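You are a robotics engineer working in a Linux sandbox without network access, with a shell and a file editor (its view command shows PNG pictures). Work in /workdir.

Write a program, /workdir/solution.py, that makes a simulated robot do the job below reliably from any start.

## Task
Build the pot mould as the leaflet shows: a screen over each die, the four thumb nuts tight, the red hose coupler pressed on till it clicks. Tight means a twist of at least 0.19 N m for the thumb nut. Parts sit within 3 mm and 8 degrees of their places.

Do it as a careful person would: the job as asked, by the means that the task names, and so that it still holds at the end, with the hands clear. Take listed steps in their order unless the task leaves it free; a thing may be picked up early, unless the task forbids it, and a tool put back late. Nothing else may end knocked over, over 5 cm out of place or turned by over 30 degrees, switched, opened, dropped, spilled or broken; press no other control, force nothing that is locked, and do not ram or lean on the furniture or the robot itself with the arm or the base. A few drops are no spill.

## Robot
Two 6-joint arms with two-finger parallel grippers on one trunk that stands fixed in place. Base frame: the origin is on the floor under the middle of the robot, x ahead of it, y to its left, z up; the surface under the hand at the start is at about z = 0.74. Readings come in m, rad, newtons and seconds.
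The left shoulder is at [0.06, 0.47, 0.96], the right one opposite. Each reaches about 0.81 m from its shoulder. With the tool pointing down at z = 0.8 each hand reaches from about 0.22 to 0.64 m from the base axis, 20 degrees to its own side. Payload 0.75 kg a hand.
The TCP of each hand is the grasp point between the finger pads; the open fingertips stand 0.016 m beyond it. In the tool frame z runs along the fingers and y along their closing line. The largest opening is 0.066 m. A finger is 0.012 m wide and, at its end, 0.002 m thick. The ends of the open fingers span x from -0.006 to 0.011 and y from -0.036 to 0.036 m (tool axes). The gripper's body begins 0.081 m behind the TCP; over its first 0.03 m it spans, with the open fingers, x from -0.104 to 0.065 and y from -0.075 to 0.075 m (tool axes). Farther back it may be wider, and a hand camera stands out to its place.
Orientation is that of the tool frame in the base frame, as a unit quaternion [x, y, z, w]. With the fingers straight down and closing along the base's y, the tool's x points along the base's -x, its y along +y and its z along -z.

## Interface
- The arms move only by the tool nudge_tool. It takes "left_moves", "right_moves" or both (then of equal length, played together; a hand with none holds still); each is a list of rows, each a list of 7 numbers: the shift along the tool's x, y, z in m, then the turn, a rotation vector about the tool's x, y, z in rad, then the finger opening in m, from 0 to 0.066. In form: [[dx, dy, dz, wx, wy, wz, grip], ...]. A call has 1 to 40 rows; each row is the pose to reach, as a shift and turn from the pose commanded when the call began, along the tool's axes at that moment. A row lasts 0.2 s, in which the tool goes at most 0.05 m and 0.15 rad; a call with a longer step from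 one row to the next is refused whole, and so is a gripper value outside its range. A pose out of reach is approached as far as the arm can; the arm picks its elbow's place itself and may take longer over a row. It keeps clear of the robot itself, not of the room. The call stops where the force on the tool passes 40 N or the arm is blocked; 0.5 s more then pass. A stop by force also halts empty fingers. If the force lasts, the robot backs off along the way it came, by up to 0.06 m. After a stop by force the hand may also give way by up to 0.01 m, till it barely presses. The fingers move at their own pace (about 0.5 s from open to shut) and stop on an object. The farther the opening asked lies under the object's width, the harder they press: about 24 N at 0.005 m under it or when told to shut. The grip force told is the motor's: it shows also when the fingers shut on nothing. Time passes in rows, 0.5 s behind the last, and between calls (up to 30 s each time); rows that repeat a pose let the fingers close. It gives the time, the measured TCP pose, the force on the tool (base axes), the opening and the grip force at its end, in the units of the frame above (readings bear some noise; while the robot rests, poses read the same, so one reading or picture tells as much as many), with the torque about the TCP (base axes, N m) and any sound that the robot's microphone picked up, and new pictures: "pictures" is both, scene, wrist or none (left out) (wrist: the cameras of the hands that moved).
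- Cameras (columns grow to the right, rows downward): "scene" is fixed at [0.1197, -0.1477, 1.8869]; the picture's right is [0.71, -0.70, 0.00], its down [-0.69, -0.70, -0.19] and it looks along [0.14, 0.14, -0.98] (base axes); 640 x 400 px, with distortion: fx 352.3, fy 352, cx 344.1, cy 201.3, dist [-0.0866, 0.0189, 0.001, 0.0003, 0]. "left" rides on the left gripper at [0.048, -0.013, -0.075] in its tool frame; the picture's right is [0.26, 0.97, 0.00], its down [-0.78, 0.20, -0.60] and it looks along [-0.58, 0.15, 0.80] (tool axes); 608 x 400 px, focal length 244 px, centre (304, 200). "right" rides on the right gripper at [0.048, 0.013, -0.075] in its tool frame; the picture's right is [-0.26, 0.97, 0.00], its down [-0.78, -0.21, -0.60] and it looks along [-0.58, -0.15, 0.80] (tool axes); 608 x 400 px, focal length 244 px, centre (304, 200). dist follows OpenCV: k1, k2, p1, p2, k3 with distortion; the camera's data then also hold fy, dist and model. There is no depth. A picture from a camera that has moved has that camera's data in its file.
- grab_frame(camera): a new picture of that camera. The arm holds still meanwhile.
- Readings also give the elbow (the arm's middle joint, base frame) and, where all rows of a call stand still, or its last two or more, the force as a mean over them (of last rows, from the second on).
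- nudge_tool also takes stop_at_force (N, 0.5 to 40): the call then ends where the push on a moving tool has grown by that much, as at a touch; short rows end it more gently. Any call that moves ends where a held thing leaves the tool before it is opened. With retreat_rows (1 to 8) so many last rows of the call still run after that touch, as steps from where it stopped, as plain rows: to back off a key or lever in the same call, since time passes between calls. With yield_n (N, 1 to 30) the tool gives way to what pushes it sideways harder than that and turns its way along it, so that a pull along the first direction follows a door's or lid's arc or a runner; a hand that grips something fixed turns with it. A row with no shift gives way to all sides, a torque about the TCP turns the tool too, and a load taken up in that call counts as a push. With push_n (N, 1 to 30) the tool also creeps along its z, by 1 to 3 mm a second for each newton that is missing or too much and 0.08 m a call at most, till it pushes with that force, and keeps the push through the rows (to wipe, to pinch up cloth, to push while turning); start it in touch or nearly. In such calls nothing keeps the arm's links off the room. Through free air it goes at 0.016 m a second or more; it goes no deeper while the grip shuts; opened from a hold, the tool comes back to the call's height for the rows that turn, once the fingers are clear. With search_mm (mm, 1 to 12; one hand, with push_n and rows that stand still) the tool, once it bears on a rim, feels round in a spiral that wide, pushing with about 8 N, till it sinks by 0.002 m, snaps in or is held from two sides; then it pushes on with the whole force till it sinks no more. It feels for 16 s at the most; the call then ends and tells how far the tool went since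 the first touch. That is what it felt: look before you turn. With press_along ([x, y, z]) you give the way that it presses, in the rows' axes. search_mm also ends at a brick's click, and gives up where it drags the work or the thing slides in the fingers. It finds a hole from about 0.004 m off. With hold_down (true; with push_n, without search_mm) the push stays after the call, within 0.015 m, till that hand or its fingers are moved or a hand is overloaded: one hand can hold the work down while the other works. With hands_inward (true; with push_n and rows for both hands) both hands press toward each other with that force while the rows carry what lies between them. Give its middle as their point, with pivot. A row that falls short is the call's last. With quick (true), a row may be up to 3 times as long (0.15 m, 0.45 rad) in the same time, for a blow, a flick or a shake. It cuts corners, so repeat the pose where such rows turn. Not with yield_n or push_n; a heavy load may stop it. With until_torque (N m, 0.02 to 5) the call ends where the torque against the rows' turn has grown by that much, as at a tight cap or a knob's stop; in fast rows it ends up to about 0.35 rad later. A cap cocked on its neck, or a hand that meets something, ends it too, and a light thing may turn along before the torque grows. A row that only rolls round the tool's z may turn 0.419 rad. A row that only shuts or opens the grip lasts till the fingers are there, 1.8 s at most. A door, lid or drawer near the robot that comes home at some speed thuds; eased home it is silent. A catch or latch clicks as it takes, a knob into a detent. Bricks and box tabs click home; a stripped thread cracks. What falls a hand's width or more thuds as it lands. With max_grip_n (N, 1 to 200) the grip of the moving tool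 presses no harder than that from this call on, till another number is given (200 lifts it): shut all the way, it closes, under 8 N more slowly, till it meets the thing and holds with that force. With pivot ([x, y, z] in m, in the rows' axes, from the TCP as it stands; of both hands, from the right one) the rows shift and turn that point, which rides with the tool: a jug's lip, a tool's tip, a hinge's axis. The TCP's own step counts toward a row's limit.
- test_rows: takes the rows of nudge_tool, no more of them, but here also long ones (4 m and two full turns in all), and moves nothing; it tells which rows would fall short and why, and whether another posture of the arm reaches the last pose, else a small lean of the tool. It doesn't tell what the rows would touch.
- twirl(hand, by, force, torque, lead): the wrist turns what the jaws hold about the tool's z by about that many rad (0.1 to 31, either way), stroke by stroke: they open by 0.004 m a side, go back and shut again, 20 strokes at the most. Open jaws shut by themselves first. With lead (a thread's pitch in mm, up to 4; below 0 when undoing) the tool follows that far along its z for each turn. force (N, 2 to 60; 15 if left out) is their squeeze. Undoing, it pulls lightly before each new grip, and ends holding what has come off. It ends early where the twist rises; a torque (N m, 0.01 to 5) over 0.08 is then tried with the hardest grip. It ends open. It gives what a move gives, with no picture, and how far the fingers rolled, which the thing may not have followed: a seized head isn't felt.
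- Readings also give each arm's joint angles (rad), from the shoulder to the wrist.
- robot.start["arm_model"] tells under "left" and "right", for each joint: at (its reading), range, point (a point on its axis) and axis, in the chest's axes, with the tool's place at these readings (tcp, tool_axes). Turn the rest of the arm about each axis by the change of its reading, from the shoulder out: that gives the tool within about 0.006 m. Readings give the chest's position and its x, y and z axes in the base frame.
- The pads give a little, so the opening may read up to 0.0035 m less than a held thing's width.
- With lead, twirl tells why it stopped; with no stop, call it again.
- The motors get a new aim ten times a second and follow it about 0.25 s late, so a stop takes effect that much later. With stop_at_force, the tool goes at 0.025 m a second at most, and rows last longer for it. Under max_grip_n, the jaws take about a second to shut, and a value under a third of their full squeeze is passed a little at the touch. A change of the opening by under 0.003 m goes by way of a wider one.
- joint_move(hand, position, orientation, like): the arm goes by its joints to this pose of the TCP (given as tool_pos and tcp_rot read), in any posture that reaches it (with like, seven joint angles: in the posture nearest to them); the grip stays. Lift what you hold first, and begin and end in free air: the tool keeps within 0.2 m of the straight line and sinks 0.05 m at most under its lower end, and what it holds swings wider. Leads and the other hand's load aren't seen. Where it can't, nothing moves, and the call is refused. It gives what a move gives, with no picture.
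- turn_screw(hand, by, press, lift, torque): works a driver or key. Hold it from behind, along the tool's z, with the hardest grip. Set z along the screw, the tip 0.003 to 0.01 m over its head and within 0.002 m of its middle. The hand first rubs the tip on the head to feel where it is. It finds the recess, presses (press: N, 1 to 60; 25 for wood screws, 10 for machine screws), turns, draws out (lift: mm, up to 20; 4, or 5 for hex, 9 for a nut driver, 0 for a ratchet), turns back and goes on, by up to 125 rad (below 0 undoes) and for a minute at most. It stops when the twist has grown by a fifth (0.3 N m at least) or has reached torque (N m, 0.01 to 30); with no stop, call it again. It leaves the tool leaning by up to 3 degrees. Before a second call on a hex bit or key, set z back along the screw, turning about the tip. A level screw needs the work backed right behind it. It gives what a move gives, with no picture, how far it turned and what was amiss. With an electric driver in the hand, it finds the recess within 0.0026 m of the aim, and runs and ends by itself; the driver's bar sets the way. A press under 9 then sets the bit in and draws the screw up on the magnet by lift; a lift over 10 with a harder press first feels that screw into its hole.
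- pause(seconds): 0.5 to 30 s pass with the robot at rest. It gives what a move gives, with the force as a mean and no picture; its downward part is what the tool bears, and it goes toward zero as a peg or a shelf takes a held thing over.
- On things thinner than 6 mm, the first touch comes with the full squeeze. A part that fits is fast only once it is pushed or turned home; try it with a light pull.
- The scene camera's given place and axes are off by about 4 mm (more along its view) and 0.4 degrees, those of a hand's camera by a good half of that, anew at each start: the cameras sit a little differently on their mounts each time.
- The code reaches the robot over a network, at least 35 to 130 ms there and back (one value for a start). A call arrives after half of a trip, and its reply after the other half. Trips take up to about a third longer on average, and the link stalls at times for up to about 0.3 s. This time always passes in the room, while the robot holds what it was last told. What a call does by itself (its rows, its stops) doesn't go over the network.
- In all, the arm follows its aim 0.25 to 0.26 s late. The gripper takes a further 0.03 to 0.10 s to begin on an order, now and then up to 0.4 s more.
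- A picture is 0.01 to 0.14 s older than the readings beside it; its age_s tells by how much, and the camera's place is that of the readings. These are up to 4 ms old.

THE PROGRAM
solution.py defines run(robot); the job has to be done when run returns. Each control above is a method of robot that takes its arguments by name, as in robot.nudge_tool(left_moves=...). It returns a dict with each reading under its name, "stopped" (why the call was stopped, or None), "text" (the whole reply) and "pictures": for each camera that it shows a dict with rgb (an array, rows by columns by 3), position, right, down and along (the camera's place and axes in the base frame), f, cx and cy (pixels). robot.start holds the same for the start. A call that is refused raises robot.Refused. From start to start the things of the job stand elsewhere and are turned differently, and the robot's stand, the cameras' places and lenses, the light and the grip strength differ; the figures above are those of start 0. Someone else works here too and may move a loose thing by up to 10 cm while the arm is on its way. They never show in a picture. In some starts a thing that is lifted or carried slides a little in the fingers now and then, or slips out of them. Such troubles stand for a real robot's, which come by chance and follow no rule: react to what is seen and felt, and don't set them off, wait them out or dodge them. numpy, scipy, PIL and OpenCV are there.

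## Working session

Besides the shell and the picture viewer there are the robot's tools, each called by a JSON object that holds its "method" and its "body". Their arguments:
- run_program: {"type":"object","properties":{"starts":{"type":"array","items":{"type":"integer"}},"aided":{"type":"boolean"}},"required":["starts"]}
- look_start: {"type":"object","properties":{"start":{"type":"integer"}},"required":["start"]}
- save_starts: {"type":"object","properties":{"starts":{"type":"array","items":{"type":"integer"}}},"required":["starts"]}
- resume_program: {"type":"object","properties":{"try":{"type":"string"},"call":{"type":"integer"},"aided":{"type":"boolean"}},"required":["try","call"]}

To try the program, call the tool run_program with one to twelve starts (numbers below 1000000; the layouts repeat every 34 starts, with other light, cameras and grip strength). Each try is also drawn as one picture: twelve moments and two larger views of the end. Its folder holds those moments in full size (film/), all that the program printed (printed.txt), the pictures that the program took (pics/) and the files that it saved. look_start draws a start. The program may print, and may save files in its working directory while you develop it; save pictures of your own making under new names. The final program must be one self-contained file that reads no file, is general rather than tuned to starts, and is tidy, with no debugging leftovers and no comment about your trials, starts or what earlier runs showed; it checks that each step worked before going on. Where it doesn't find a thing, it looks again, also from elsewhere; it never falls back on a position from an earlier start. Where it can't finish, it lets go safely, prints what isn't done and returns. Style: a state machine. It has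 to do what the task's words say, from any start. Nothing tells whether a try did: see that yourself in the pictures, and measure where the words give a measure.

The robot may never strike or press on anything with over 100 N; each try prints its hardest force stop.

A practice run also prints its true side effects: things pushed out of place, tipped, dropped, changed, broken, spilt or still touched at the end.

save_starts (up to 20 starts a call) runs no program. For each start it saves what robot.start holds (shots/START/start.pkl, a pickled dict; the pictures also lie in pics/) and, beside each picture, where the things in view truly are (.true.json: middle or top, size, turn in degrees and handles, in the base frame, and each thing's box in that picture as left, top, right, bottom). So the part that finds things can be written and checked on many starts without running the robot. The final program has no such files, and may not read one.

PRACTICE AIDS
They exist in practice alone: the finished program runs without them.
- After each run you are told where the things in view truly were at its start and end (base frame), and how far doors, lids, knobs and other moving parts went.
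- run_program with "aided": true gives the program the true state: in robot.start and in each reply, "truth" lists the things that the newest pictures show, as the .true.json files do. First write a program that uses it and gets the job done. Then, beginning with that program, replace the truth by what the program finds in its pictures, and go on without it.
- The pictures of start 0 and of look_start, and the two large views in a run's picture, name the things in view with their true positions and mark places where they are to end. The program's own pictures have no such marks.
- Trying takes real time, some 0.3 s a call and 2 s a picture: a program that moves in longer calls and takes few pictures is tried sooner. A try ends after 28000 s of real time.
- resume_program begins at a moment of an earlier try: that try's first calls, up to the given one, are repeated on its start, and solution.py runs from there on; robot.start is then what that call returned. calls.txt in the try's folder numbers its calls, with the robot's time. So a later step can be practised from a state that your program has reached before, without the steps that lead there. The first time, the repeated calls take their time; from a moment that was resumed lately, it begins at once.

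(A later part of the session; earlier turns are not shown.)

View /workdir/tmp/a.png

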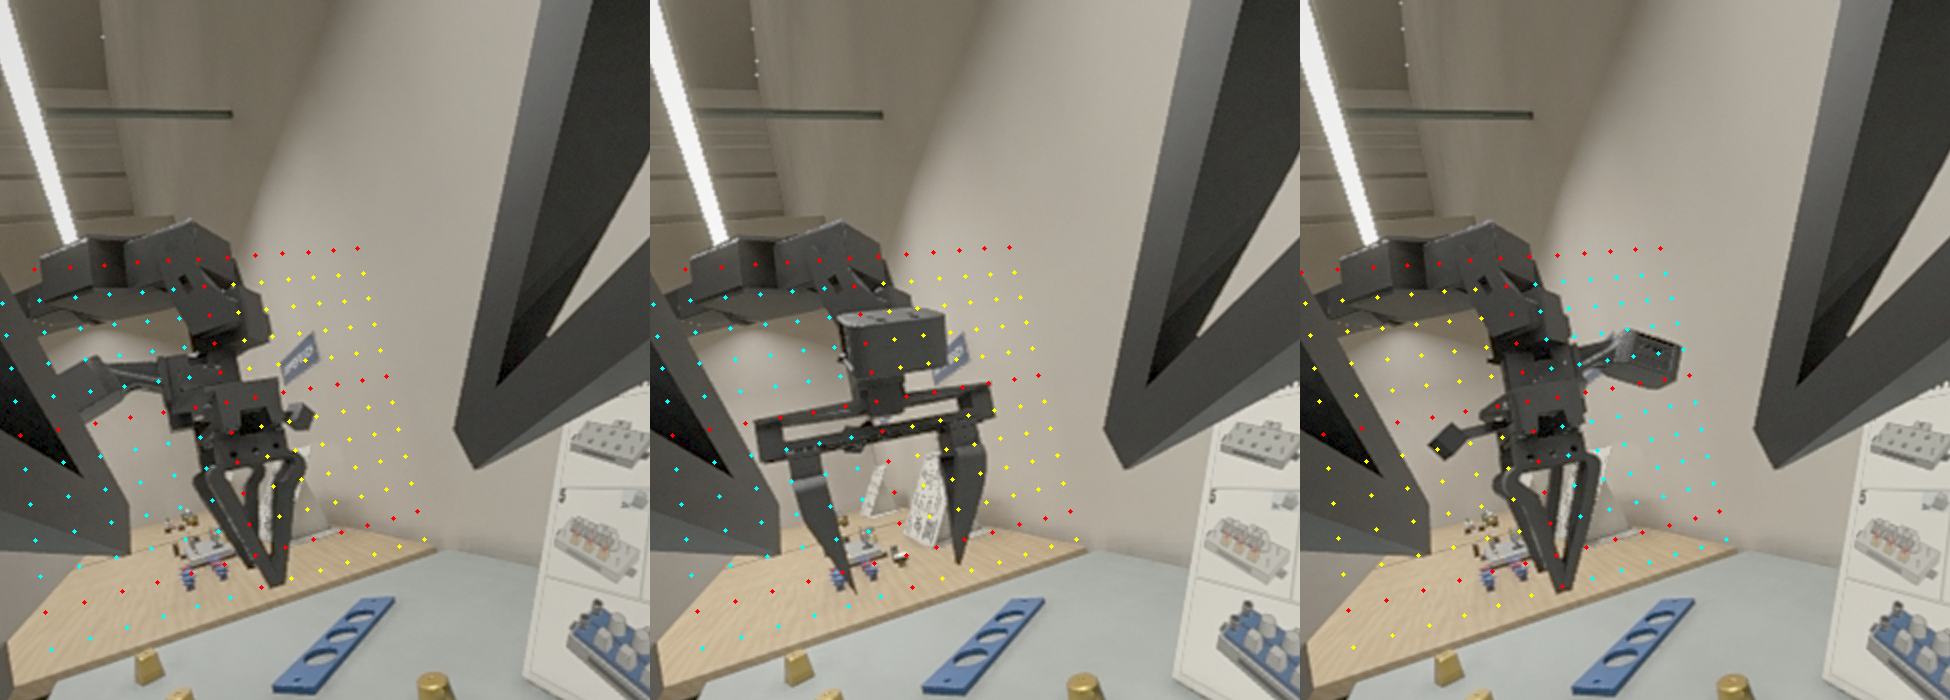

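```bash
cd /workdir && ls && wc -l src/*.py dev/*.py
```

```text
dev
pics
runs
shots
solution.py
src
start0
tmp
   15 src/00_head.py
  168 src/10_geom.py
   73 src/20_parts.py
  266 src/30_picture.py
  172 src/40_arm.py
  237 src/50_world.py
   42 src/55_survey.py
   22 dev/a1.py
   45 dev/a10.py
   10 dev/a11.py
   28 dev/a2.py
   14 dev/a3.py
   47 dev/a4.py
   49 dev/a5.py
   35 dev/a6.py
   20 dev/a7.py
   10 dev/a8.py
   24 dev/a9.py
   44 dev/debug.py
   34 dev/exp2.py
   26 dev/exp_head.py
   97 dev/fit0.py
   22 dev/kin.py
   10 dev/mont.py
   25 dev/ortho.py
   14 dev/show.py
   19 dev/t_col.py
   21 dev/t_det.py
 1589 total
```

```bash
cd /workdir && cat src/00_head.py src/10_geom.py src/20_parts.py
```

```text
"""Build the pot mould with two arms."""

from dataclasses import dataclass
from functools import cached_property

import cv2
import numpy as np
from scipy.spatial.transform import Rotation

MM = 0.001
DEG = np.pi / 180
UP = np.array([0.0, 0.0, 1.0])
TABLE = 0.74


# ---------------------------------------------------------------------------------------------
# Poses
# ---------------------------------------------------------------------------------------------

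def rot_y(a):
    c, s = np.cos(a), np.sin(a)
    return np.array([[c, 0, s], [0, 1, 0], [-s, 0, c]])


def rot_z(a):
    c, s = np.cos(a), np.sin(a)
    return np.array([[c, -s, 0], [s, c, 0], [0, 0, 1]])


def rot_of(vector):
    return cv2.Rodrigues(np.asarray(vector, float))[0]


def vec_of(rot):
    return Rotation.from_matrix(rot).as_rotvec()


def pose(place=(0, 0, 0), rot=None):
    out = np.eye(4)
    out[:3, 3] = place
    if rot is not None:
        out[:3, :3] = rot
    return out


def inverse(frame):
    return pose(-frame[:3, :3].T @ frame[:3, 3], frame[:3, :3].T)


def apply(frame, points):
    return np.asarray(points) @ frame[:3, :3].T + frame[:3, 3]


def nudged(frame, step):
    """The frame shifted and turned by a 6-vector along its own axes."""
    return frame @ pose(step[:3], rot_of(step[3:]))


def between(first, second):
    """The 6-vector that nudges the first frame into the second."""
    delta = inverse(first) @ second
    return np.r_[delta[:3, 3], vec_of(delta[:3, :3])]


def shifted(frame, x=0.0, y=0.0, z=0.0):
    return pose((x, y, z)) @ frame


def yaw_of(frame):
    return np.arctan2(frame[1, 0] - frame[0, 1], frame[0, 0] + frame[1, 1])


def lean_of(frame):
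    return np.arccos(np.clip(frame[2, 2], -1, 1))


def wrap(angle, period=2 * np.pi):
    return (angle + period / 2) % period - period / 2


def norm(vector):
    return float(np.linalg.norm(vector))


# ---------------------------------------------------------------------------------------------
# Shapes: convex solids whose edges are matched against pictures
# ---------------------------------------------------------------------------------------------

def disc(radius, x=0.0, y=0.0, sides=24):
    a = (np.arange(sides) + 0.5) * 2 * np.pi / sides
    return np.c_[x + radius * np.cos(a), y + radius * np.sin(a)]


def box(half_x, half_y, corner=0.0, x=0.0, y=0.0):
    points = []
    for k, (sx, sy) in enumerate(((1, 1), (-1, 1), (-1, -1), (1, -1))):
        for a in (np.linspace(0, 1, 3 if corner else 1) + k) * np.pi / 2:
            points.append((x + sx * (half_x - corner) + corner * np.cos(a),
                           y + sy * (half_y - corner) + corner * np.sin(a)))
    return np.array(points)


class Solid:
    """A frustum between two outlines, with optional through holes. Arguments are in mm."""

    def __init__(self, z0, z1, bottom, top=None, holes=(), step=1.5):
        top = bottom if top is None else top
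        self.samples = []
        lower, upper, normals = self.add_wall(z0, z1, bottom, top, step)
        for hole in holes:
            self.add_wall(z0, z1, hole[::-1], hole[::-1], step)
        self.samples = np.vstack(self.samples)
        self.corners = np.vstack([lower, upper])
        self.normals = np.vstack([normals, UP, -UP])
        self.offsets = np.r_[(normals * lower).sum(1), z1 * MM, -z0 * MM]
        self.middle = self.corners.mean(0)
        self.radius = np.linalg.norm(self.corners - self.middle, axis=1).max()
        self.holes = []
        for hole in holes:
            side = np.roll(hole, -1, 0) - hole
            out = np.c_[side[:, 1], -side[:, 0]] / np.linalg.norm(side, axis=1)[:, None]
            self.holes.append((out, (out * hole).sum(1) * MM))

    def add_wall(self, z0, z1, bottom, top, step):
        """Sample a wall's edges as rows of: point, tangent, both face normals, length, sharpness."""
        lower = np.c_[bottom, np.full(len(bottom), z0)] * MM
        upper = np.c_[top, np.full(len(top), z1)] * MM
        normals = np.cross(np.roll(lower, -1, 0) - lower, upper - lower)
        normals /= np.linalg.norm(normals, axis=1)[:, None]
        for i, normal in enumerate(normals):
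            j = (i + 1) % len(lower)
            for a, b, other in ((lower[i], lower[j], -UP), (upper[i], upper[j], UP),
                                (lower[i], upper[i], normals[i - 1])):
                length = norm(b - a)
                count = max(1, round(length / (step * MM)))
                points = a + np.outer((np.arange(count) + 0.5) / count, b - a)
                rest = np.r_[(b - a) / length, normal, other, length / count, normal @ other < 0.5]
                self.samples.append(np.c_[points, np.tile(rest, (count, 1))])
        return lower, upper, normals

    def hides(self, eye, points):
        """Which of the points this solid hides from the eye."""
        rays = points - eye
        to_middle = self.middle - eye
        along = rays @ to_middle / np.linalg.norm(rays, axis=1)
        near = np.flatnonzero(to_middle @ to_middle - along ** 2 < self.radius ** 2)
        hidden = np.zeros(len(points), bool)
        if len(near):
            rate = rays[near] @ self.normals.T + 1e-12
            t = (self.offsets - 0.2 * MM - self.normals @ eye) / rate
            enter = np.where(rate < 0, t, 0).max(1)
            leave = np.where(rate > 0, t, 1).min(1).clip(max=1)
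            hit = enter < leave
            for out, offsets in self.holes:
                through = [((eye[:2] + rays[near, :2] * s[:, None]) @ out.T < offsets + 0.2 * MM).all(1)
                           for s in (enter, leave)]
                hit &= ~(through[0] & through[1])
            hidden[near] = hit
        return hidden


class Shape:
    """A rigid set of solids; its origin is the middle of its foot."""

    def __init__(self, *solids):
        self.solids = solids
        self.samples = np.vstack([s.samples for s in solids])
        self.corners = np.vstack([s.corners for s in solids])

    def hides(self, eye, points):
        return np.any([s.hides(eye, points) for s in self.solids], axis=0)

    def edges(self, eye):
        """The samples that show as edges from the eye, and which of them are outlines."""
        sight = eye - self.samples[:, :3]
        first = (sight * self.samples[:, 6:9]).sum(1) > 0
        second = (sight * self.samples[:, 9:12]).sum(1) > 0
        outline = first != second
        keep = np.flatnonzero(outline | (first & (self.samples[:, 13] > 0)))
        keep = keep[~self.hides(eye, self.samples[keep, :3])]
        return self.samples[keep], outline[keep]


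# ---------------------------------------------------------------------------------------------
# The kit (sizes in mm)
# ---------------------------------------------------------------------------------------------

DECK, ROW, PITCH, STUD_Y, STUD_TOP = 31.5, 32, 60, 116, 53
NIPPLE_X, BLOCK_TOP = 94, 23.3
COLUMNS = (PITCH, 0, -PITCH)

PLATE = Shape(
    Solid(0, 31.1, box(67.1, 139.2), step=3),
    Solid(0, BLOCK_TOP, box(22.8, 31.6, x=88.8), step=3),
    Solid(0, 7.3, box(13.8, 163.9), step=2),
    Solid(BLOCK_TOP, 35, disc(6, NIPPLE_X, 0, 16)),
    *[Solid(31.1, 41, disc(7.9, ROW, y)) for y in COLUMNS],
    *[Solid(31.1, 41, box(7.7, 7.7, 0, -ROW, y)) for y in COLUMNS],
    *[Solid(31.1, STUD_TOP, disc(4, x, y, 16)) for x in (ROW, -ROW) for y in (STUD_Y, -STUD_Y)])


def bar_shape(window):
    holes = [window + (0, y) for y in COLUMNS] + [disc(4.65, 0, y, 16) for y in (STUD_Y, -STUD_Y)]
    return Shape(Solid(0, 9.3, box(28.35, 128.9), holes=holes, step=2.5))


@dataclass(frozen=True, eq=False)
class Kind:
    name: str
    family: str
    colour: str
    folds: int          # how many turns about its axis look alike; 0 for a round part
    shape: Shape

    @cached_property
    def height(self):
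        return self.shape.corners[:, 2].max()

    @cached_property
    def radius(self):
        return np.linalg.norm(self.shape.corners[:, :2], axis=1).max()


ROUND_DIE = Kind("round die", "die", "brass", 0, Shape(
    Solid(0, 32.6, disc(18.7, sides=40), disc(14, sides=40))))
SQUARE_DIE = Kind("square die", "die", "brass", 4, Shape(
    Solid(0, 32.6, box(16.7, 16.7, 2.6), box(12.6, 12.6, 2.6))))
ROUND_SCREEN = Kind("round screen", "screen", "steel", 0, Shape(
    Solid(0, 1.4, disc(26.2, sides=40)), Solid(1.4, 36.7, disc(21.3, sides=40), disc(16.1, sides=40))))
SQUARE_SCREEN = Kind("square screen", "screen", "steel", 4, Shape(
    Solid(0, 1.4, box(24.6, 24.6, 4.4)), Solid(1.4, 36.7, box(19, 19, 1.5), box(14.3, 14.3, 1.5))))
ROUND_BAR = Kind("round-hole bar", "bar", "blue", 2, bar_shape(disc(22.95, sides=40)))
SQUARE_BAR = Kind("square-hole bar", "bar", "blue", 2, bar_shape(box(20.7, 20.7, 4.3)))
NUT = Kind("thumb nut", "nut", "black", 0, Shape(Solid(0, 14.8, disc(8.6)), Solid(14.8, 26.9, disc(13.6))))
COUPLER = Kind("hose coupler", "coupler", "red", 0, Shape(
    Solid(0, 12.2, disc(11.8)), Solid(12.2, 25.2, disc(9.7)), Solid(25.2, 42.9, disc(5.6, sides=16))))
BASE = Kind("base plate", "plate", "steel", 1, PLATE)

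KINDS = (ROUND_DIE, SQUARE_DIE, ROUND_SCREEN, SQUARE_SCREEN, ROUND_BAR, SQUARE_BAR, NUT, COUPLER)
COUNTS = {"bar": 2, "die": 6, "nut": 4, "coupler": 1, "screen": 6}

# One finger in the tool frame, y counted from its pad: its outline as the hand's camera sees it,
# and convex pieces that cover it.
FINGER_OUTLINE = np.array([[[16.95, 19.5, -25], [8.6, 2.25, 15.65]], [[6.5, 0.1, 15.6], [-0.9, 0, 15.4]],
                           [[-0.9, 0, 15.4], [-14.5, 3.7, -22.7]]]) * MM
FINGER_PIECES = [np.array(piece) * MM for piece in (
    [[8.6, 0, 15.7], [8.6, 2.3, 15.7], [-1, 0, 15.5], [-1, 2.3, 15.5], [24, 34, -59], [24, 7, -59],
     [-28, 7, -59], [-28, 34, -59]],
    [[x, y, z] for y in (7, 30) for x, z in ((14, -36), (22, -40), (25, -48), (22, -56), (15, -59),
                                             (15, -80), (-28, -80), (-28, -59))])]


def both_fingers(points, opening):
    return [(points + (0, opening / 2, 0)) * (1, side, 1) for side in (1, -1)]
```

```bash
cd /workdir && cat src/30_picture.py src/40_arm.py
```

```text
# ---------------------------------------------------------------------------------------------
# Pictures and edge matching
# ---------------------------------------------------------------------------------------------

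class Picture:
    """One camera picture. `frame` is the camera's pose; `blind` marks pixels that show the robot."""

    def __init__(self, data):
        self.rgb = data["rgb"]
        axes = np.array([data["right"], data["down"], data["along"]]).T
        self.frame = pose(data["position"], Rotation.from_matrix(axes).as_matrix())
        self.focal = np.array([data["f"], data.get("fy", data["f"])])
        self.centre = np.array([data["cx"], data["cy"]]) - 0.5
        self.distortion = data.get("dist")
        self.size = np.array(self.rgb.shape[1::-1])
        self.blind = np.zeros(self.rgb.shape[:2], np.uint8)
        self.blind[:3] = self.blind[-3:] = self.blind[:, :3] = self.blind[:, -3:] = 1
        logs = cv2.GaussianBlur(np.log(self.rgb.astype(np.float32) + 25), (0, 0), 0.8)
        self.tones = logs @ np.float32([[1 / 3, 1 / 3, 1 / 3], [0.7, 0, -0.7], [0.5, -1, 0.5]]).T
        self.slopes = [cv2.Sobel(self.tones, cv2.CV_32F, dx, 1 - dx, scale=1 / 8) for dx in (1, 0)]

    def project(self, points):
        """Pixels of points that are given in the camera's frame."""
        flat = points[..., :2] / np.maximum(points[..., 2:], 5 * MM)
        if self.distortion is not None:
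            k1, k2, p1, p2, k3 = self.distortion
            x, y = flat[..., 0], flat[..., 1]
            r = np.minimum(x * x + y * y, 2)
            gain = 1 + r * (k1 + r * (k2 + r * k3))
            flat = np.stack([x * gain + 2 * p1 * x * y + p2 * (r + 2 * x * x),
                             y * gain + 2 * p2 * x * y + p1 * (r + 2 * y * y)], -1)
        return flat * self.focal + self.centre

    def pixels(self, points):
        """Pixels of points that are given in the base frame."""
        return self.project(apply(inverse(self.frame), points))

    def cover(self, mask, points, rim=0):
        """Paint the convex hull of points in the camera's frame into the mask."""
        hull = cv2.convexHull(self.project(points).clip(-4000, 4000).round().astype(np.int32))
        cv2.fillConvexPoly(mask, hull, 1)
        if rim:
            cv2.polylines(mask, [hull], True, 1, 2 * rim)

    @staticmethod
    def sample(image, pixels):
        grid = np.float32(pixels if pixels.ndim == 3 else pixels[None])
        values = cv2.remap(image, grid, None, cv2.INTER_LINEAR, borderMode=cv2.BORDER_REPLICATE)
        return values if pixels.ndim == 3 else values[0]

    def shows(self, pixels):
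        return self.sample(self.blind, pixels) == 0

    def contrast(self, pixels, normals):
        """Edge strength across each normal (N, 2) at its row of pixels (N, K, 2)."""
        gx, gy = (self.sample(slope, pixels) for slope in self.slopes)
        nx, ny = np.float32(normals).T[:, :, None, None]
        across, along = gx * nx + gy * ny, gx * ny - gy * nx
        return np.maximum(np.sqrt(np.einsum("ijk,ijk->ij", across, across))
                          - np.sqrt(np.einsum("ijk,ijk->ij", along, along)), 0)

    @cached_property
    def colours(self):
        """Masks of the kit's colours, judged against the table's own colour."""
        grid = np.mgrid[0.3:0.66:0.01, -0.5:0.5:0.01].reshape(2, -1).T
        spots = self.pixels(np.c_[grid, np.full(len(grid), TABLE)])
        spots = spots[self.shows(spots)]
        table = np.median(self.sample(self.tones, spots) if len(spots) > 50 else self.tones[self.blind == 0], 0)
        light, warm, pink = np.moveaxis(self.tones - table, 2, 0)
        red = (warm > 0.06) & (pink > 0.025 + 0.35 * warm)
        brass = (warm > 0.28) & (pink < 0.1 * warm)
        blue = warm < -0.25
        plain = ~(red | brass | blue)
        busy = np.hypot(self.slopes[0][..., 0], self.slopes[1][..., 0]) > 0.025
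        masks = {"red": red, "brass": brass, "blue": blue, "black": plain & (light < -0.36),
                 "steel": plain & (busy | (light > 0.25) | (light < -0.25) | (pink > 0.013)),
                 "table": (abs(light) < 0.36) & (abs(warm) < 0.035) & (abs(pink) < 0.016)}
        return {name: np.float32(mask & (self.blind == 0)) for name, mask in masks.items()}


class Contour:
    """The edge points of a shape that a picture can show, for a pose in the camera's frame."""

    def __init__(self, picture, shape, relative, screens=(), most=500):
        self.picture = picture
        samples, outline = shape.edges(inverse(relative)[:3, 3])
        points = apply(relative, samples[:, :3])
        pixels = picture.project(points)
        tangents = (picture.project(points + 1e-5 * samples[:, 3:6] @ relative[:3, :3].T) - pixels) / 1e-5
        scale = np.linalg.norm(tangents, axis=1) + 1e-9
        weights = np.minimum(scale * samples[:, 12] / 3, 1) * np.where(outline, 1, 0.4)
        keep = np.flatnonzero((points[:, 2] > 0.02) & picture.shows(pixels))
        for other, other_relative in screens:
            if len(keep):
                back = inverse(other_relative)
                keep = keep[~other.hides(back[:3, 3], apply(back, points[keep]))]
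        self.share = weights[keep].sum() / (weights.sum() + 1e-9)
        stride = len(keep) / most
        if stride > 1:
            keep, weights = keep[(np.arange(most) * stride).astype(int)], weights * stride
        self.points, self.weights = samples[keep, :3], weights[keep]
        self.normals = np.c_[tangents[keep, 1], -tangents[keep, 0]] / scale[keep, None]
        self.amount = self.weights.sum()

    @classmethod
    def of_lines(cls, picture, lines, relative):
        """A contour made of straight lines (N, 2, 3) that are all in view."""
        contour, count = cls.__new__(cls), 24
        along = np.linspace(0.1, 0.9, count)[:, None]
        tangents = np.diff(picture.project(apply(relative, lines)), axis=1)[:, 0]
        normals = tangents[:, ::-1] * (1, -1) / np.linalg.norm(tangents, axis=1)[:, None]
        contour.picture, contour.normals = picture, np.repeat(normals, count, 0)
        contour.points = np.vstack([a + along * (b - a) for a, b in lines])
        contour.weights, contour.amount = np.ones(len(contour.points)), len(contour.points)
        return contour

    def scores(self, pixels):
        """How well the contour lies on edges for each of K placements (N, K, 2)."""
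        contrast = self.picture.contrast(pixels, self.normals)
        return self.weights @ (self.picture.shows(pixels) * contrast / (contrast + 0.03)) / self.amount

    def measure(self, relative, reach):
        """Each point's distance to the likeliest edge, its weight, and its rate with the pose."""
        points = apply(relative, self.points)
        steps = np.arange(-reach - 1, reach + 1.01, 0.5)
        pixels = self.picture.project(points)[:, None] + self.normals[:, None] * steps[:, None]
        profile = self.picture.contrast(pixels, self.normals)
        inner = profile[:, 2:-2]
        peaks = (inner >= profile[:, 1:-3]) & (inner > profile[:, 3:-1]) & self.picture.shows(pixels[:, 2:-2])
        merit = peaks * inner / (inner + 0.03) * np.exp(-(steps[2:-2] / reach) ** 2)
        best, rows = merit.argmax(1) + 2, np.arange(len(points))
        before, peak, after = (profile[rows, best + k] for k in (-2, 0, 2))
        gaps = steps[best] + np.clip((before - after) / np.minimum(before - 2 * peak + after, -1e-6) / 2, -0.5, 0.5)
        weights = self.weights * (merit.max(1) > 0) * peak ** 2 / (peak ** 2 + 0.012 ** 2)
        pull = np.c_[self.normals, -(self.normals * points[:, :2]).sum(1) / points[:, 2]]
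        pull = pull * self.picture.focal[0] / points[:, 2:] @ relative[:3, :3]
        return gaps, weights, np.c_[pull, np.cross(self.points, pull)]

    def equations(self, relative, reach):
        """Robust normal equations for a nudge of the pose."""
        gaps, weights, rates = self.measure(relative, reach)
        weights = weights / (1 + (gaps / (0.6 * reach)) ** 2) ** 2 / (0.5 * reach) ** 2
        return rates.T @ (rates * weights[:, None]), rates.T @ (weights * gaps)

    def quality(self, relative):
        """The share of the contour that lies on an edge."""
        gaps, weights, _ = self.measure(relative, 2)
        slack = 0.5 + 0.25 * MM * self.picture.focal[0] / norm(relative[:3, 3])
        return float(weights @ np.exp(-0.5 * (gaps / slack) ** 2) / self.amount)


def fit_alone(picture, shape, frame, spread, screens=(), reaches=(4, 3, 3, 2, 2, 1.5)):
    """Fit one shape with the camera held fixed. Gives its pose, the quality and the share in view."""
    start = relative = inverse(picture.frame) @ frame
    prior = np.diag(np.maximum(spread, 1e-6) ** -2.0)
    for count, reach in enumerate(reaches):
        if count % 3 == 0:
            contour = Contour(picture, shape, relative, screens, most=250)
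            if contour.amount < 3:
                return frame, 0.0, 0.0
        matrix, vector = contour.equations(relative, reach)
        relative = nudged(relative, np.linalg.solve(matrix + prior, vector - prior @ between(start, relative)))
    return picture.frame @ relative, contour.quality(relative), contour.share


def sweep(picture, shape, frames, offsets, screens=(), keep=1):
    """Try each pose at each offset (base frame) and give the best few poses."""
    found = []
    for frame in frames:
        contour = Contour(picture, shape, inverse(picture.frame) @ frame, screens, most=110)
        if contour.amount > 3 and contour.share > 0.15:
            points = apply(frame, np.vstack([contour.points, contour.points.mean(0)]))
            pixels = picture.pixels(points)[:, None]
            rates = (picture.pixels(points[:, None] + np.eye(3) * 1e-5) - pixels) / 1e-5
            common = np.float32(picture.pixels(points[-1] + offsets) - pixels[-1])
            own = np.float32(offsets) @ np.float32(rates[:-1] - rates[-1])
            scores = contour.scores(np.float32(pixels[:-1]) + common + own)
            found.append((scores.max(), shifted(frame, *offsets[scores.argmax()])))
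    return [frame for _, frame in sorted(found, key=lambda entry: -entry[0])[:keep]]


def level_grid(reach, step):
    line = np.linspace(-reach, reach, 2 * int(np.ceil(reach / step)) + 1)
    return np.stack(np.meshgrid(line, line, [0.0]), -1).reshape(-1, 3)


def standing_spread(kind, shift, turn=10 * DEG):
    """How far a part that stands on a level surface may be from its believed pose."""
    return np.array([shift, shift, 0, 0, 0, turn if kind.folds else 0])


# ---------------------------------------------------------------------------------------------
# Finding things
# ---------------------------------------------------------------------------------------------

WORK_AREA = np.mgrid[0.16:0.86:0.003, -0.82:0.82:0.003].transpose(1, 2, 0)
BLOBS = {"bar": (5, 35, 0.12), "die": (17, 9, 0.35), "nut": (18, 7, 0.33), "coupler": (7, 6, 0.03),
         "screen": (18, 11, 0.33)}     # height of the colour and blur in mm, least share of it


@dataclass
class Sighting:
    kind: Kind
    frame: np.ndarray
    merit: float


def find_plate(picture):
    starts = [pose((x, y, TABLE), rot_z(yaw * DEG))
              for x in (0.42, 0.58) for y in (-0.24, -0.08, 0.08, 0.24) for yaw in (-8, -4, 0, 4, 8)]
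    fits = [fit_alone(picture, PLATE, frame, standing_spread(BASE, 10 * MM))
            for frame in sweep(picture, PLATE, starts, level_grid(0.08, 3 * MM), keep=6)]
    frame, quality, _ = max(fits, key=lambda fit: fit[1], default=(None, 0, 0))
    return Sighting(BASE, frame, quality)


def colour_spots(picture, family, known):
    """Places on the table where the picture shows the family's colour outside the known things."""
    height, blur, least = BLOBS[family]
    colour = next(kind.colour for kind in KINDS if kind.family == family)
    places = np.dstack([WORK_AREA, np.full(WORK_AREA.shape[:2], TABLE + height * MM)])
    pixels = picture.pixels(places)
    plan = picture.sample(picture.colours[colour] * (known == 0), pixels)
    table = picture.sample(np.maximum(picture.colours["table"], 0.5 * np.float32(known | picture.blind)), pixels)
    share = cv2.GaussianBlur(plan, (0, 0), blur / 3) - 0.6 * cv2.GaussianBlur(plan, (0, 0), blur)
    peaks = (share > least) & (share == cv2.dilate(share, np.ones((9, 9))))
    peaks = np.argwhere(peaks & (cv2.GaussianBlur(table, (0, 0), 12) > 0.25))
    peaks = sorted(peaks, key=lambda at: -share[tuple(at)])[:2 * COUNTS[family] + 3]
    return [np.r_[WORK_AREA[tuple(at)], TABLE] for at in peaks]


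def colour_merit(picture, kind, frame, known):
    """How far the part's pixels have its colour, and those round it the table's (0 to 1)."""
    relative = inverse(picture.frame) @ frame
    body, painted = np.zeros_like(picture.blind), np.zeros_like(picture.blind)
    for solid in kind.shape.solids:
        picture.cover(body, apply(relative, solid.corners))
        picture.cover(painted, apply(relative, solid.corners), rim=2)
    free = (picture.blind == 0) & (known == 0)
    inside = (body > 0) & free
    around = (cv2.dilate(painted, np.ones((5, 5))) > painted) & free
    if not inside.any() or not around.any():
        return 0.0
    colour, usual = {"bar": ("blue", 0.55), "coupler": ("red", 0.04), "screen": ("steel", 0.7)}.get(
        kind.family, (kind.colour, 0.85))
    return float(min(picture.colours[colour][inside].mean() / usual, 1)
                 * min(1.5 * picture.colours["table"][around].mean(), 1))


def identify(picture, family, place, screens, known):
    """The part of the family that best explains the picture near a place on the table."""
    pixel = norm(place - picture.frame[:3, 3]) / picture.focal[0]
    offsets = level_grid(0.1, 4 * MM) if family == "bar" else level_grid(16 * MM, min(2 * pixel, 2 * MM))
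    best = Sighting(None, None, 0.0)
    for kind in KINDS:
        if kind.family == family:
            yaws = {0: [0], 2: range(0, 180, 4), 4: range(0, 90, 10)}[kind.folds]
            starts = [pose(place, rot_z(yaw * DEG)) for yaw in yaws]
            for start in sweep(picture, kind.shape, starts, offsets, screens if family != "bar" else (), keep=2):
                frame, quality, share = fit_alone(picture, kind.shape, start, standing_spread(kind, 5 * MM), screens)
                merit = quality * min(share / 0.6, 1) * colour_merit(picture, kind, frame, known)
                if merit > best.merit:
                    best = Sighting(kind, frame, merit)
    return best


# ---------------------------------------------------------------------------------------------
# Arms
# ---------------------------------------------------------------------------------------------

UPPER_ARM, UPPER_KINK, FOREARM, HAND = 0.30586, 0.1961, 0.3, 0.1997
JOINT_LOW = np.array([-3.0, -1.8, 0.36, -3.0, 0.1, -3.03])
JOINT_HIGH = np.array([3.0, 1.215, 3.0, 3.0, 2.18, 3.03])
WIDE = 0.066
DOWN = np.diag([-1.0, 1.0, -1.0])

# How far an arm may differ from its readings: shoulder place and tilt, joint zeros, link lengths,
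# sag of the three lifting joints, and the hand's seat on the wrist.
ARM_SPREAD = np.r_[[5 * MM] * 3, [0.003] * 2, 0.012, 0.012, 0.02, 0.04, 0.04, 0.06, [1.5 * MM] * 2,
                   [0.008] * 3, [1.5 * MM] * 3, [0.005] * 2]


class Trouble(Exception):
    """A step did not work out."""


class Arm:
    """One arm: its calibrated kinematics, its camera and its moves, which are made in joint space.

    `joints` are the angles as read, `aim` the commanded ones. Poses are true ones unless they are
    called nominal.
    """

    def __init__(self, robot, side, belief):
        self.robot, self.side = robot, side
        self.sign = 1 if side == "left" else -1
        start = robot.start
        self.shoulder = np.round(np.add(start["chest position"], start["arm_model"][side]["point"][1]), 3)
        self.mount = pose((0.048, -0.0127 * self.sign, -0.075),
                          rot_z(self.sign * 165.16 * DEG) @ rot_y(36.65 * DEG) @ rot_z(-90 * DEG))
        self.block = belief.add(ARM_SPREAD)
        self.errors = np.zeros(len(ARM_SPREAD))
        self.droop = np.zeros(6)
        self.held = None
        self.heard = ""
        self.read(start)
        self.aim, self.grip = self.joints, self.opening

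    # Kinematics

    def forward(self, joints, errors=None):
        """The tool's pose at these readings: the nominal one, or with the given errors."""
        e = np.zeros(len(ARM_SPREAD)) if errors is None else errors
        q = joints + e[5:11]
        q[[1, 2, 4]] += e[13:16] * np.sin([q[1] + UPPER_KINK, q[1] + q[2], q[1] + q[2] + q[4]])
        turn = rot_of((e[3], e[4], 0)) @ rot_z(q[0])
        elbow = self.shoulder + e[:3] + turn @ rot_y(q[1] + UPPER_KINK)[:, 2] * (UPPER_ARM + e[11])
        turn = turn @ rot_y(q[1] + q[2])
        wrist = pose(elbow + turn[:, 2] * (FOREARM + e[12]), turn @ rot_z(q[3]) @ rot_y(q[4]) @ rot_z(q[5]))
        return nudged(wrist, np.r_[e[16:19] + HAND * UP, e[19:21], 0])

    def nominal_joints(self, frame):
        """Joint angles for a nominal pose; beyond reach the elbow's bend goes on below zero."""
        wrist = frame[:3, 3] - HAND * frame[:3, 2] - self.shoulder
        cosine = (wrist @ wrist - UPPER_ARM ** 2 - FOREARM ** 2) / (2 * UPPER_ARM * FOREARM)
        bend = np.arccos(np.clip(cosine, -1, 1))
        heading = np.arctan2(wrist[1], wrist[0])
        lift = (np.arctan2(np.hypot(*wrist[:2]), wrist[2])
                - np.arctan2(FOREARM * np.sin(bend), UPPER_ARM + FOREARM * np.cos(bend)))
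        m = (rot_z(heading) @ rot_y(lift + bend)).T @ frame[:3, :3]
        return np.array([heading, lift - UPPER_KINK, bend + UPPER_KINK - max(cosine - 1, 0),
                         np.arctan2(m[1, 2], m[0, 2]), np.arccos(np.clip(m[2, 2], -1, 1)),
                         np.arctan2(m[2, 1], -m[2, 0])])

    def solve(self, frame):
        """The readings at which the tool truly has this pose."""
        joints = self.nominal_joints(frame)
        for _ in range(3):
            slip = inverse(self.forward(joints, self.errors)) @ self.forward(joints)
            joints = self.nominal_joints(frame @ slip)
        return joints

    def jacobian(self, joints):
        """The TCP's velocity and spin (base frame) for each joint's turn."""
        here = self.forward(joints)
        steps = [between(here, self.forward(joints + 1e-5 * unit)) / 1e-5 for unit in np.eye(6)]
        return np.kron(np.eye(2), here[:3, :3]) @ np.array(steps).T

    @property
    def tool(self):
        return self.forward(self.joints, self.errors)

    def camera_frame(self, errors):
        return self.forward(self.joints, errors) @ self.mount

    def heading(self, place):
        return np.arctan2(place[1] - self.shoulder[1], place[0] - self.shoulder[0])

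    # Readings

    def read(self, reply):
        joints = np.delete(reply[self.side + "_joint angles"], 2) * np.array([-self.sign, 1, 1, -self.sign, 1, -self.sign])
        miss = reply[self.side + "_tool_pos"] - self.forward(joints)[:3, 3]
        rates = self.jacobian(joints)[:3]
        self.joints = joints + rates.T @ np.linalg.solve(rates @ rates.T + 0.1 * np.eye(3), miss)
        self.opening = min(reply[self.side + "_width"], WIDE)
        self.squeeze = reply[self.side + "_finger_force"]
        self.force = np.array(reply[self.side + "_force"])
        self.moment = np.array(reply[self.side + "_moment"])
        self.reply = reply

    def picture(self):
        """A new picture of the hand's camera with the fingers masked."""
        picture = Picture(self.robot.grab_frame(camera=self.side)["pictures"][self.side])
        picture.frame = self.camera_frame(self.errors)
        for piece in FINGER_PIECES:
            for points in both_fingers(piece, self.opening):
                picture.cover(picture.blind, apply(inverse(self.mount), points), rim=4)
        return picture

    def fit_mount(self):
        """Find the camera's place on the hand from the outline of the fingertips. True if it fits."""
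        picture = Picture(self.robot.grab_frame(camera=self.side)["pictures"][self.side])
        lines = np.vstack(both_fingers(FINGER_OUTLINE, self.opening))
        contour = Contour.of_lines(picture, lines, inverse(self.mount))
        prior = np.diag(np.array([3 * MM] * 3 + [0.002] * 3) ** -2)
        fits = []
        for offset in level_grid(2 * MM, 2 * MM):
            relative = inverse(self.mount) @ pose(offset)
            for reach in (8, 8, 6, 6, 4, 4, 3, 2, 2):
                matrix, vector = contour.equations(relative, reach)
                so_far = between(inverse(self.mount), relative)
                relative = nudged(relative, np.linalg.solve(matrix + prior, vector - prior @ so_far))
            fits.append((contour.quality(relative), relative))
        quality, relative = max(fits, key=lambda fit: fit[0])
        log("mount", self.side, "%.2f" % quality, between(self.mount, inverse(relative)) * 1e3)
        if quality > 0.75:
            self.mount = inverse(relative)
        return quality > 0.75

    # Moves

    def play(self, aims, grips=None, **options):
        """Command these joint aims, one for each row, with the given finger openings."""
        frames = [self.forward(np.clip(aim, JOINT_LOW, JOINT_HIGH)) for aim in aims]
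        grips = np.broadcast_to(self.grip if grips is None else grips, len(frames))
        done = 0
        while done < len(frames):
            origin, rows = self.forward(self.aim), []
            for frame, grip in zip(frames[done:done + 40], grips[done:]):
                step = between(origin, frame)
                if norm(step[3:]) > 2.6:
                    break
                rows.append([*step.tolist(), float(np.clip(grip, 0, WIDE))])
            done += len(rows)
            reply = self.robot.nudge_tool(**{self.side + "_moves": rows}, **options)
            self.read(reply)
            self.aim, self.grip = np.clip(aims[done - 1], JOINT_LOW, JOINT_HIGH), rows[-1][6]
            note(self, reply)
            if reply["stopped"]:
                self.aim = self.joints - self.droop
                raise Trouble(f"the {self.side} arm was stopped: {reply['stopped']}")

    def route(self, waypoints, pace=1.0):
        """Rows of aims that lead through these joint readings; pace 1 is the fastest allowed."""
        aims = [self.aim]
        for joints in waypoints:
            first, last = aims[-1], joints - self.droop
            frames = [self.forward(first + (last - first) * k / 6) for k in range(7)]
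            steps = [between(a, b) for a, b in zip(frames, frames[1:])]
            need = max(max(norm(s[:3]) / 0.046, norm(s[3:]) / 0.138) for s in steps) * 6 / pace
            aims += list(np.linspace(first, last, int(need) + 2)[1:])
        return aims[1:]

    def go(self, *frames, pace=1.0, grip=None):
        self.play(self.route([self.solve(frame) for frame in frames], pace), grip)
```

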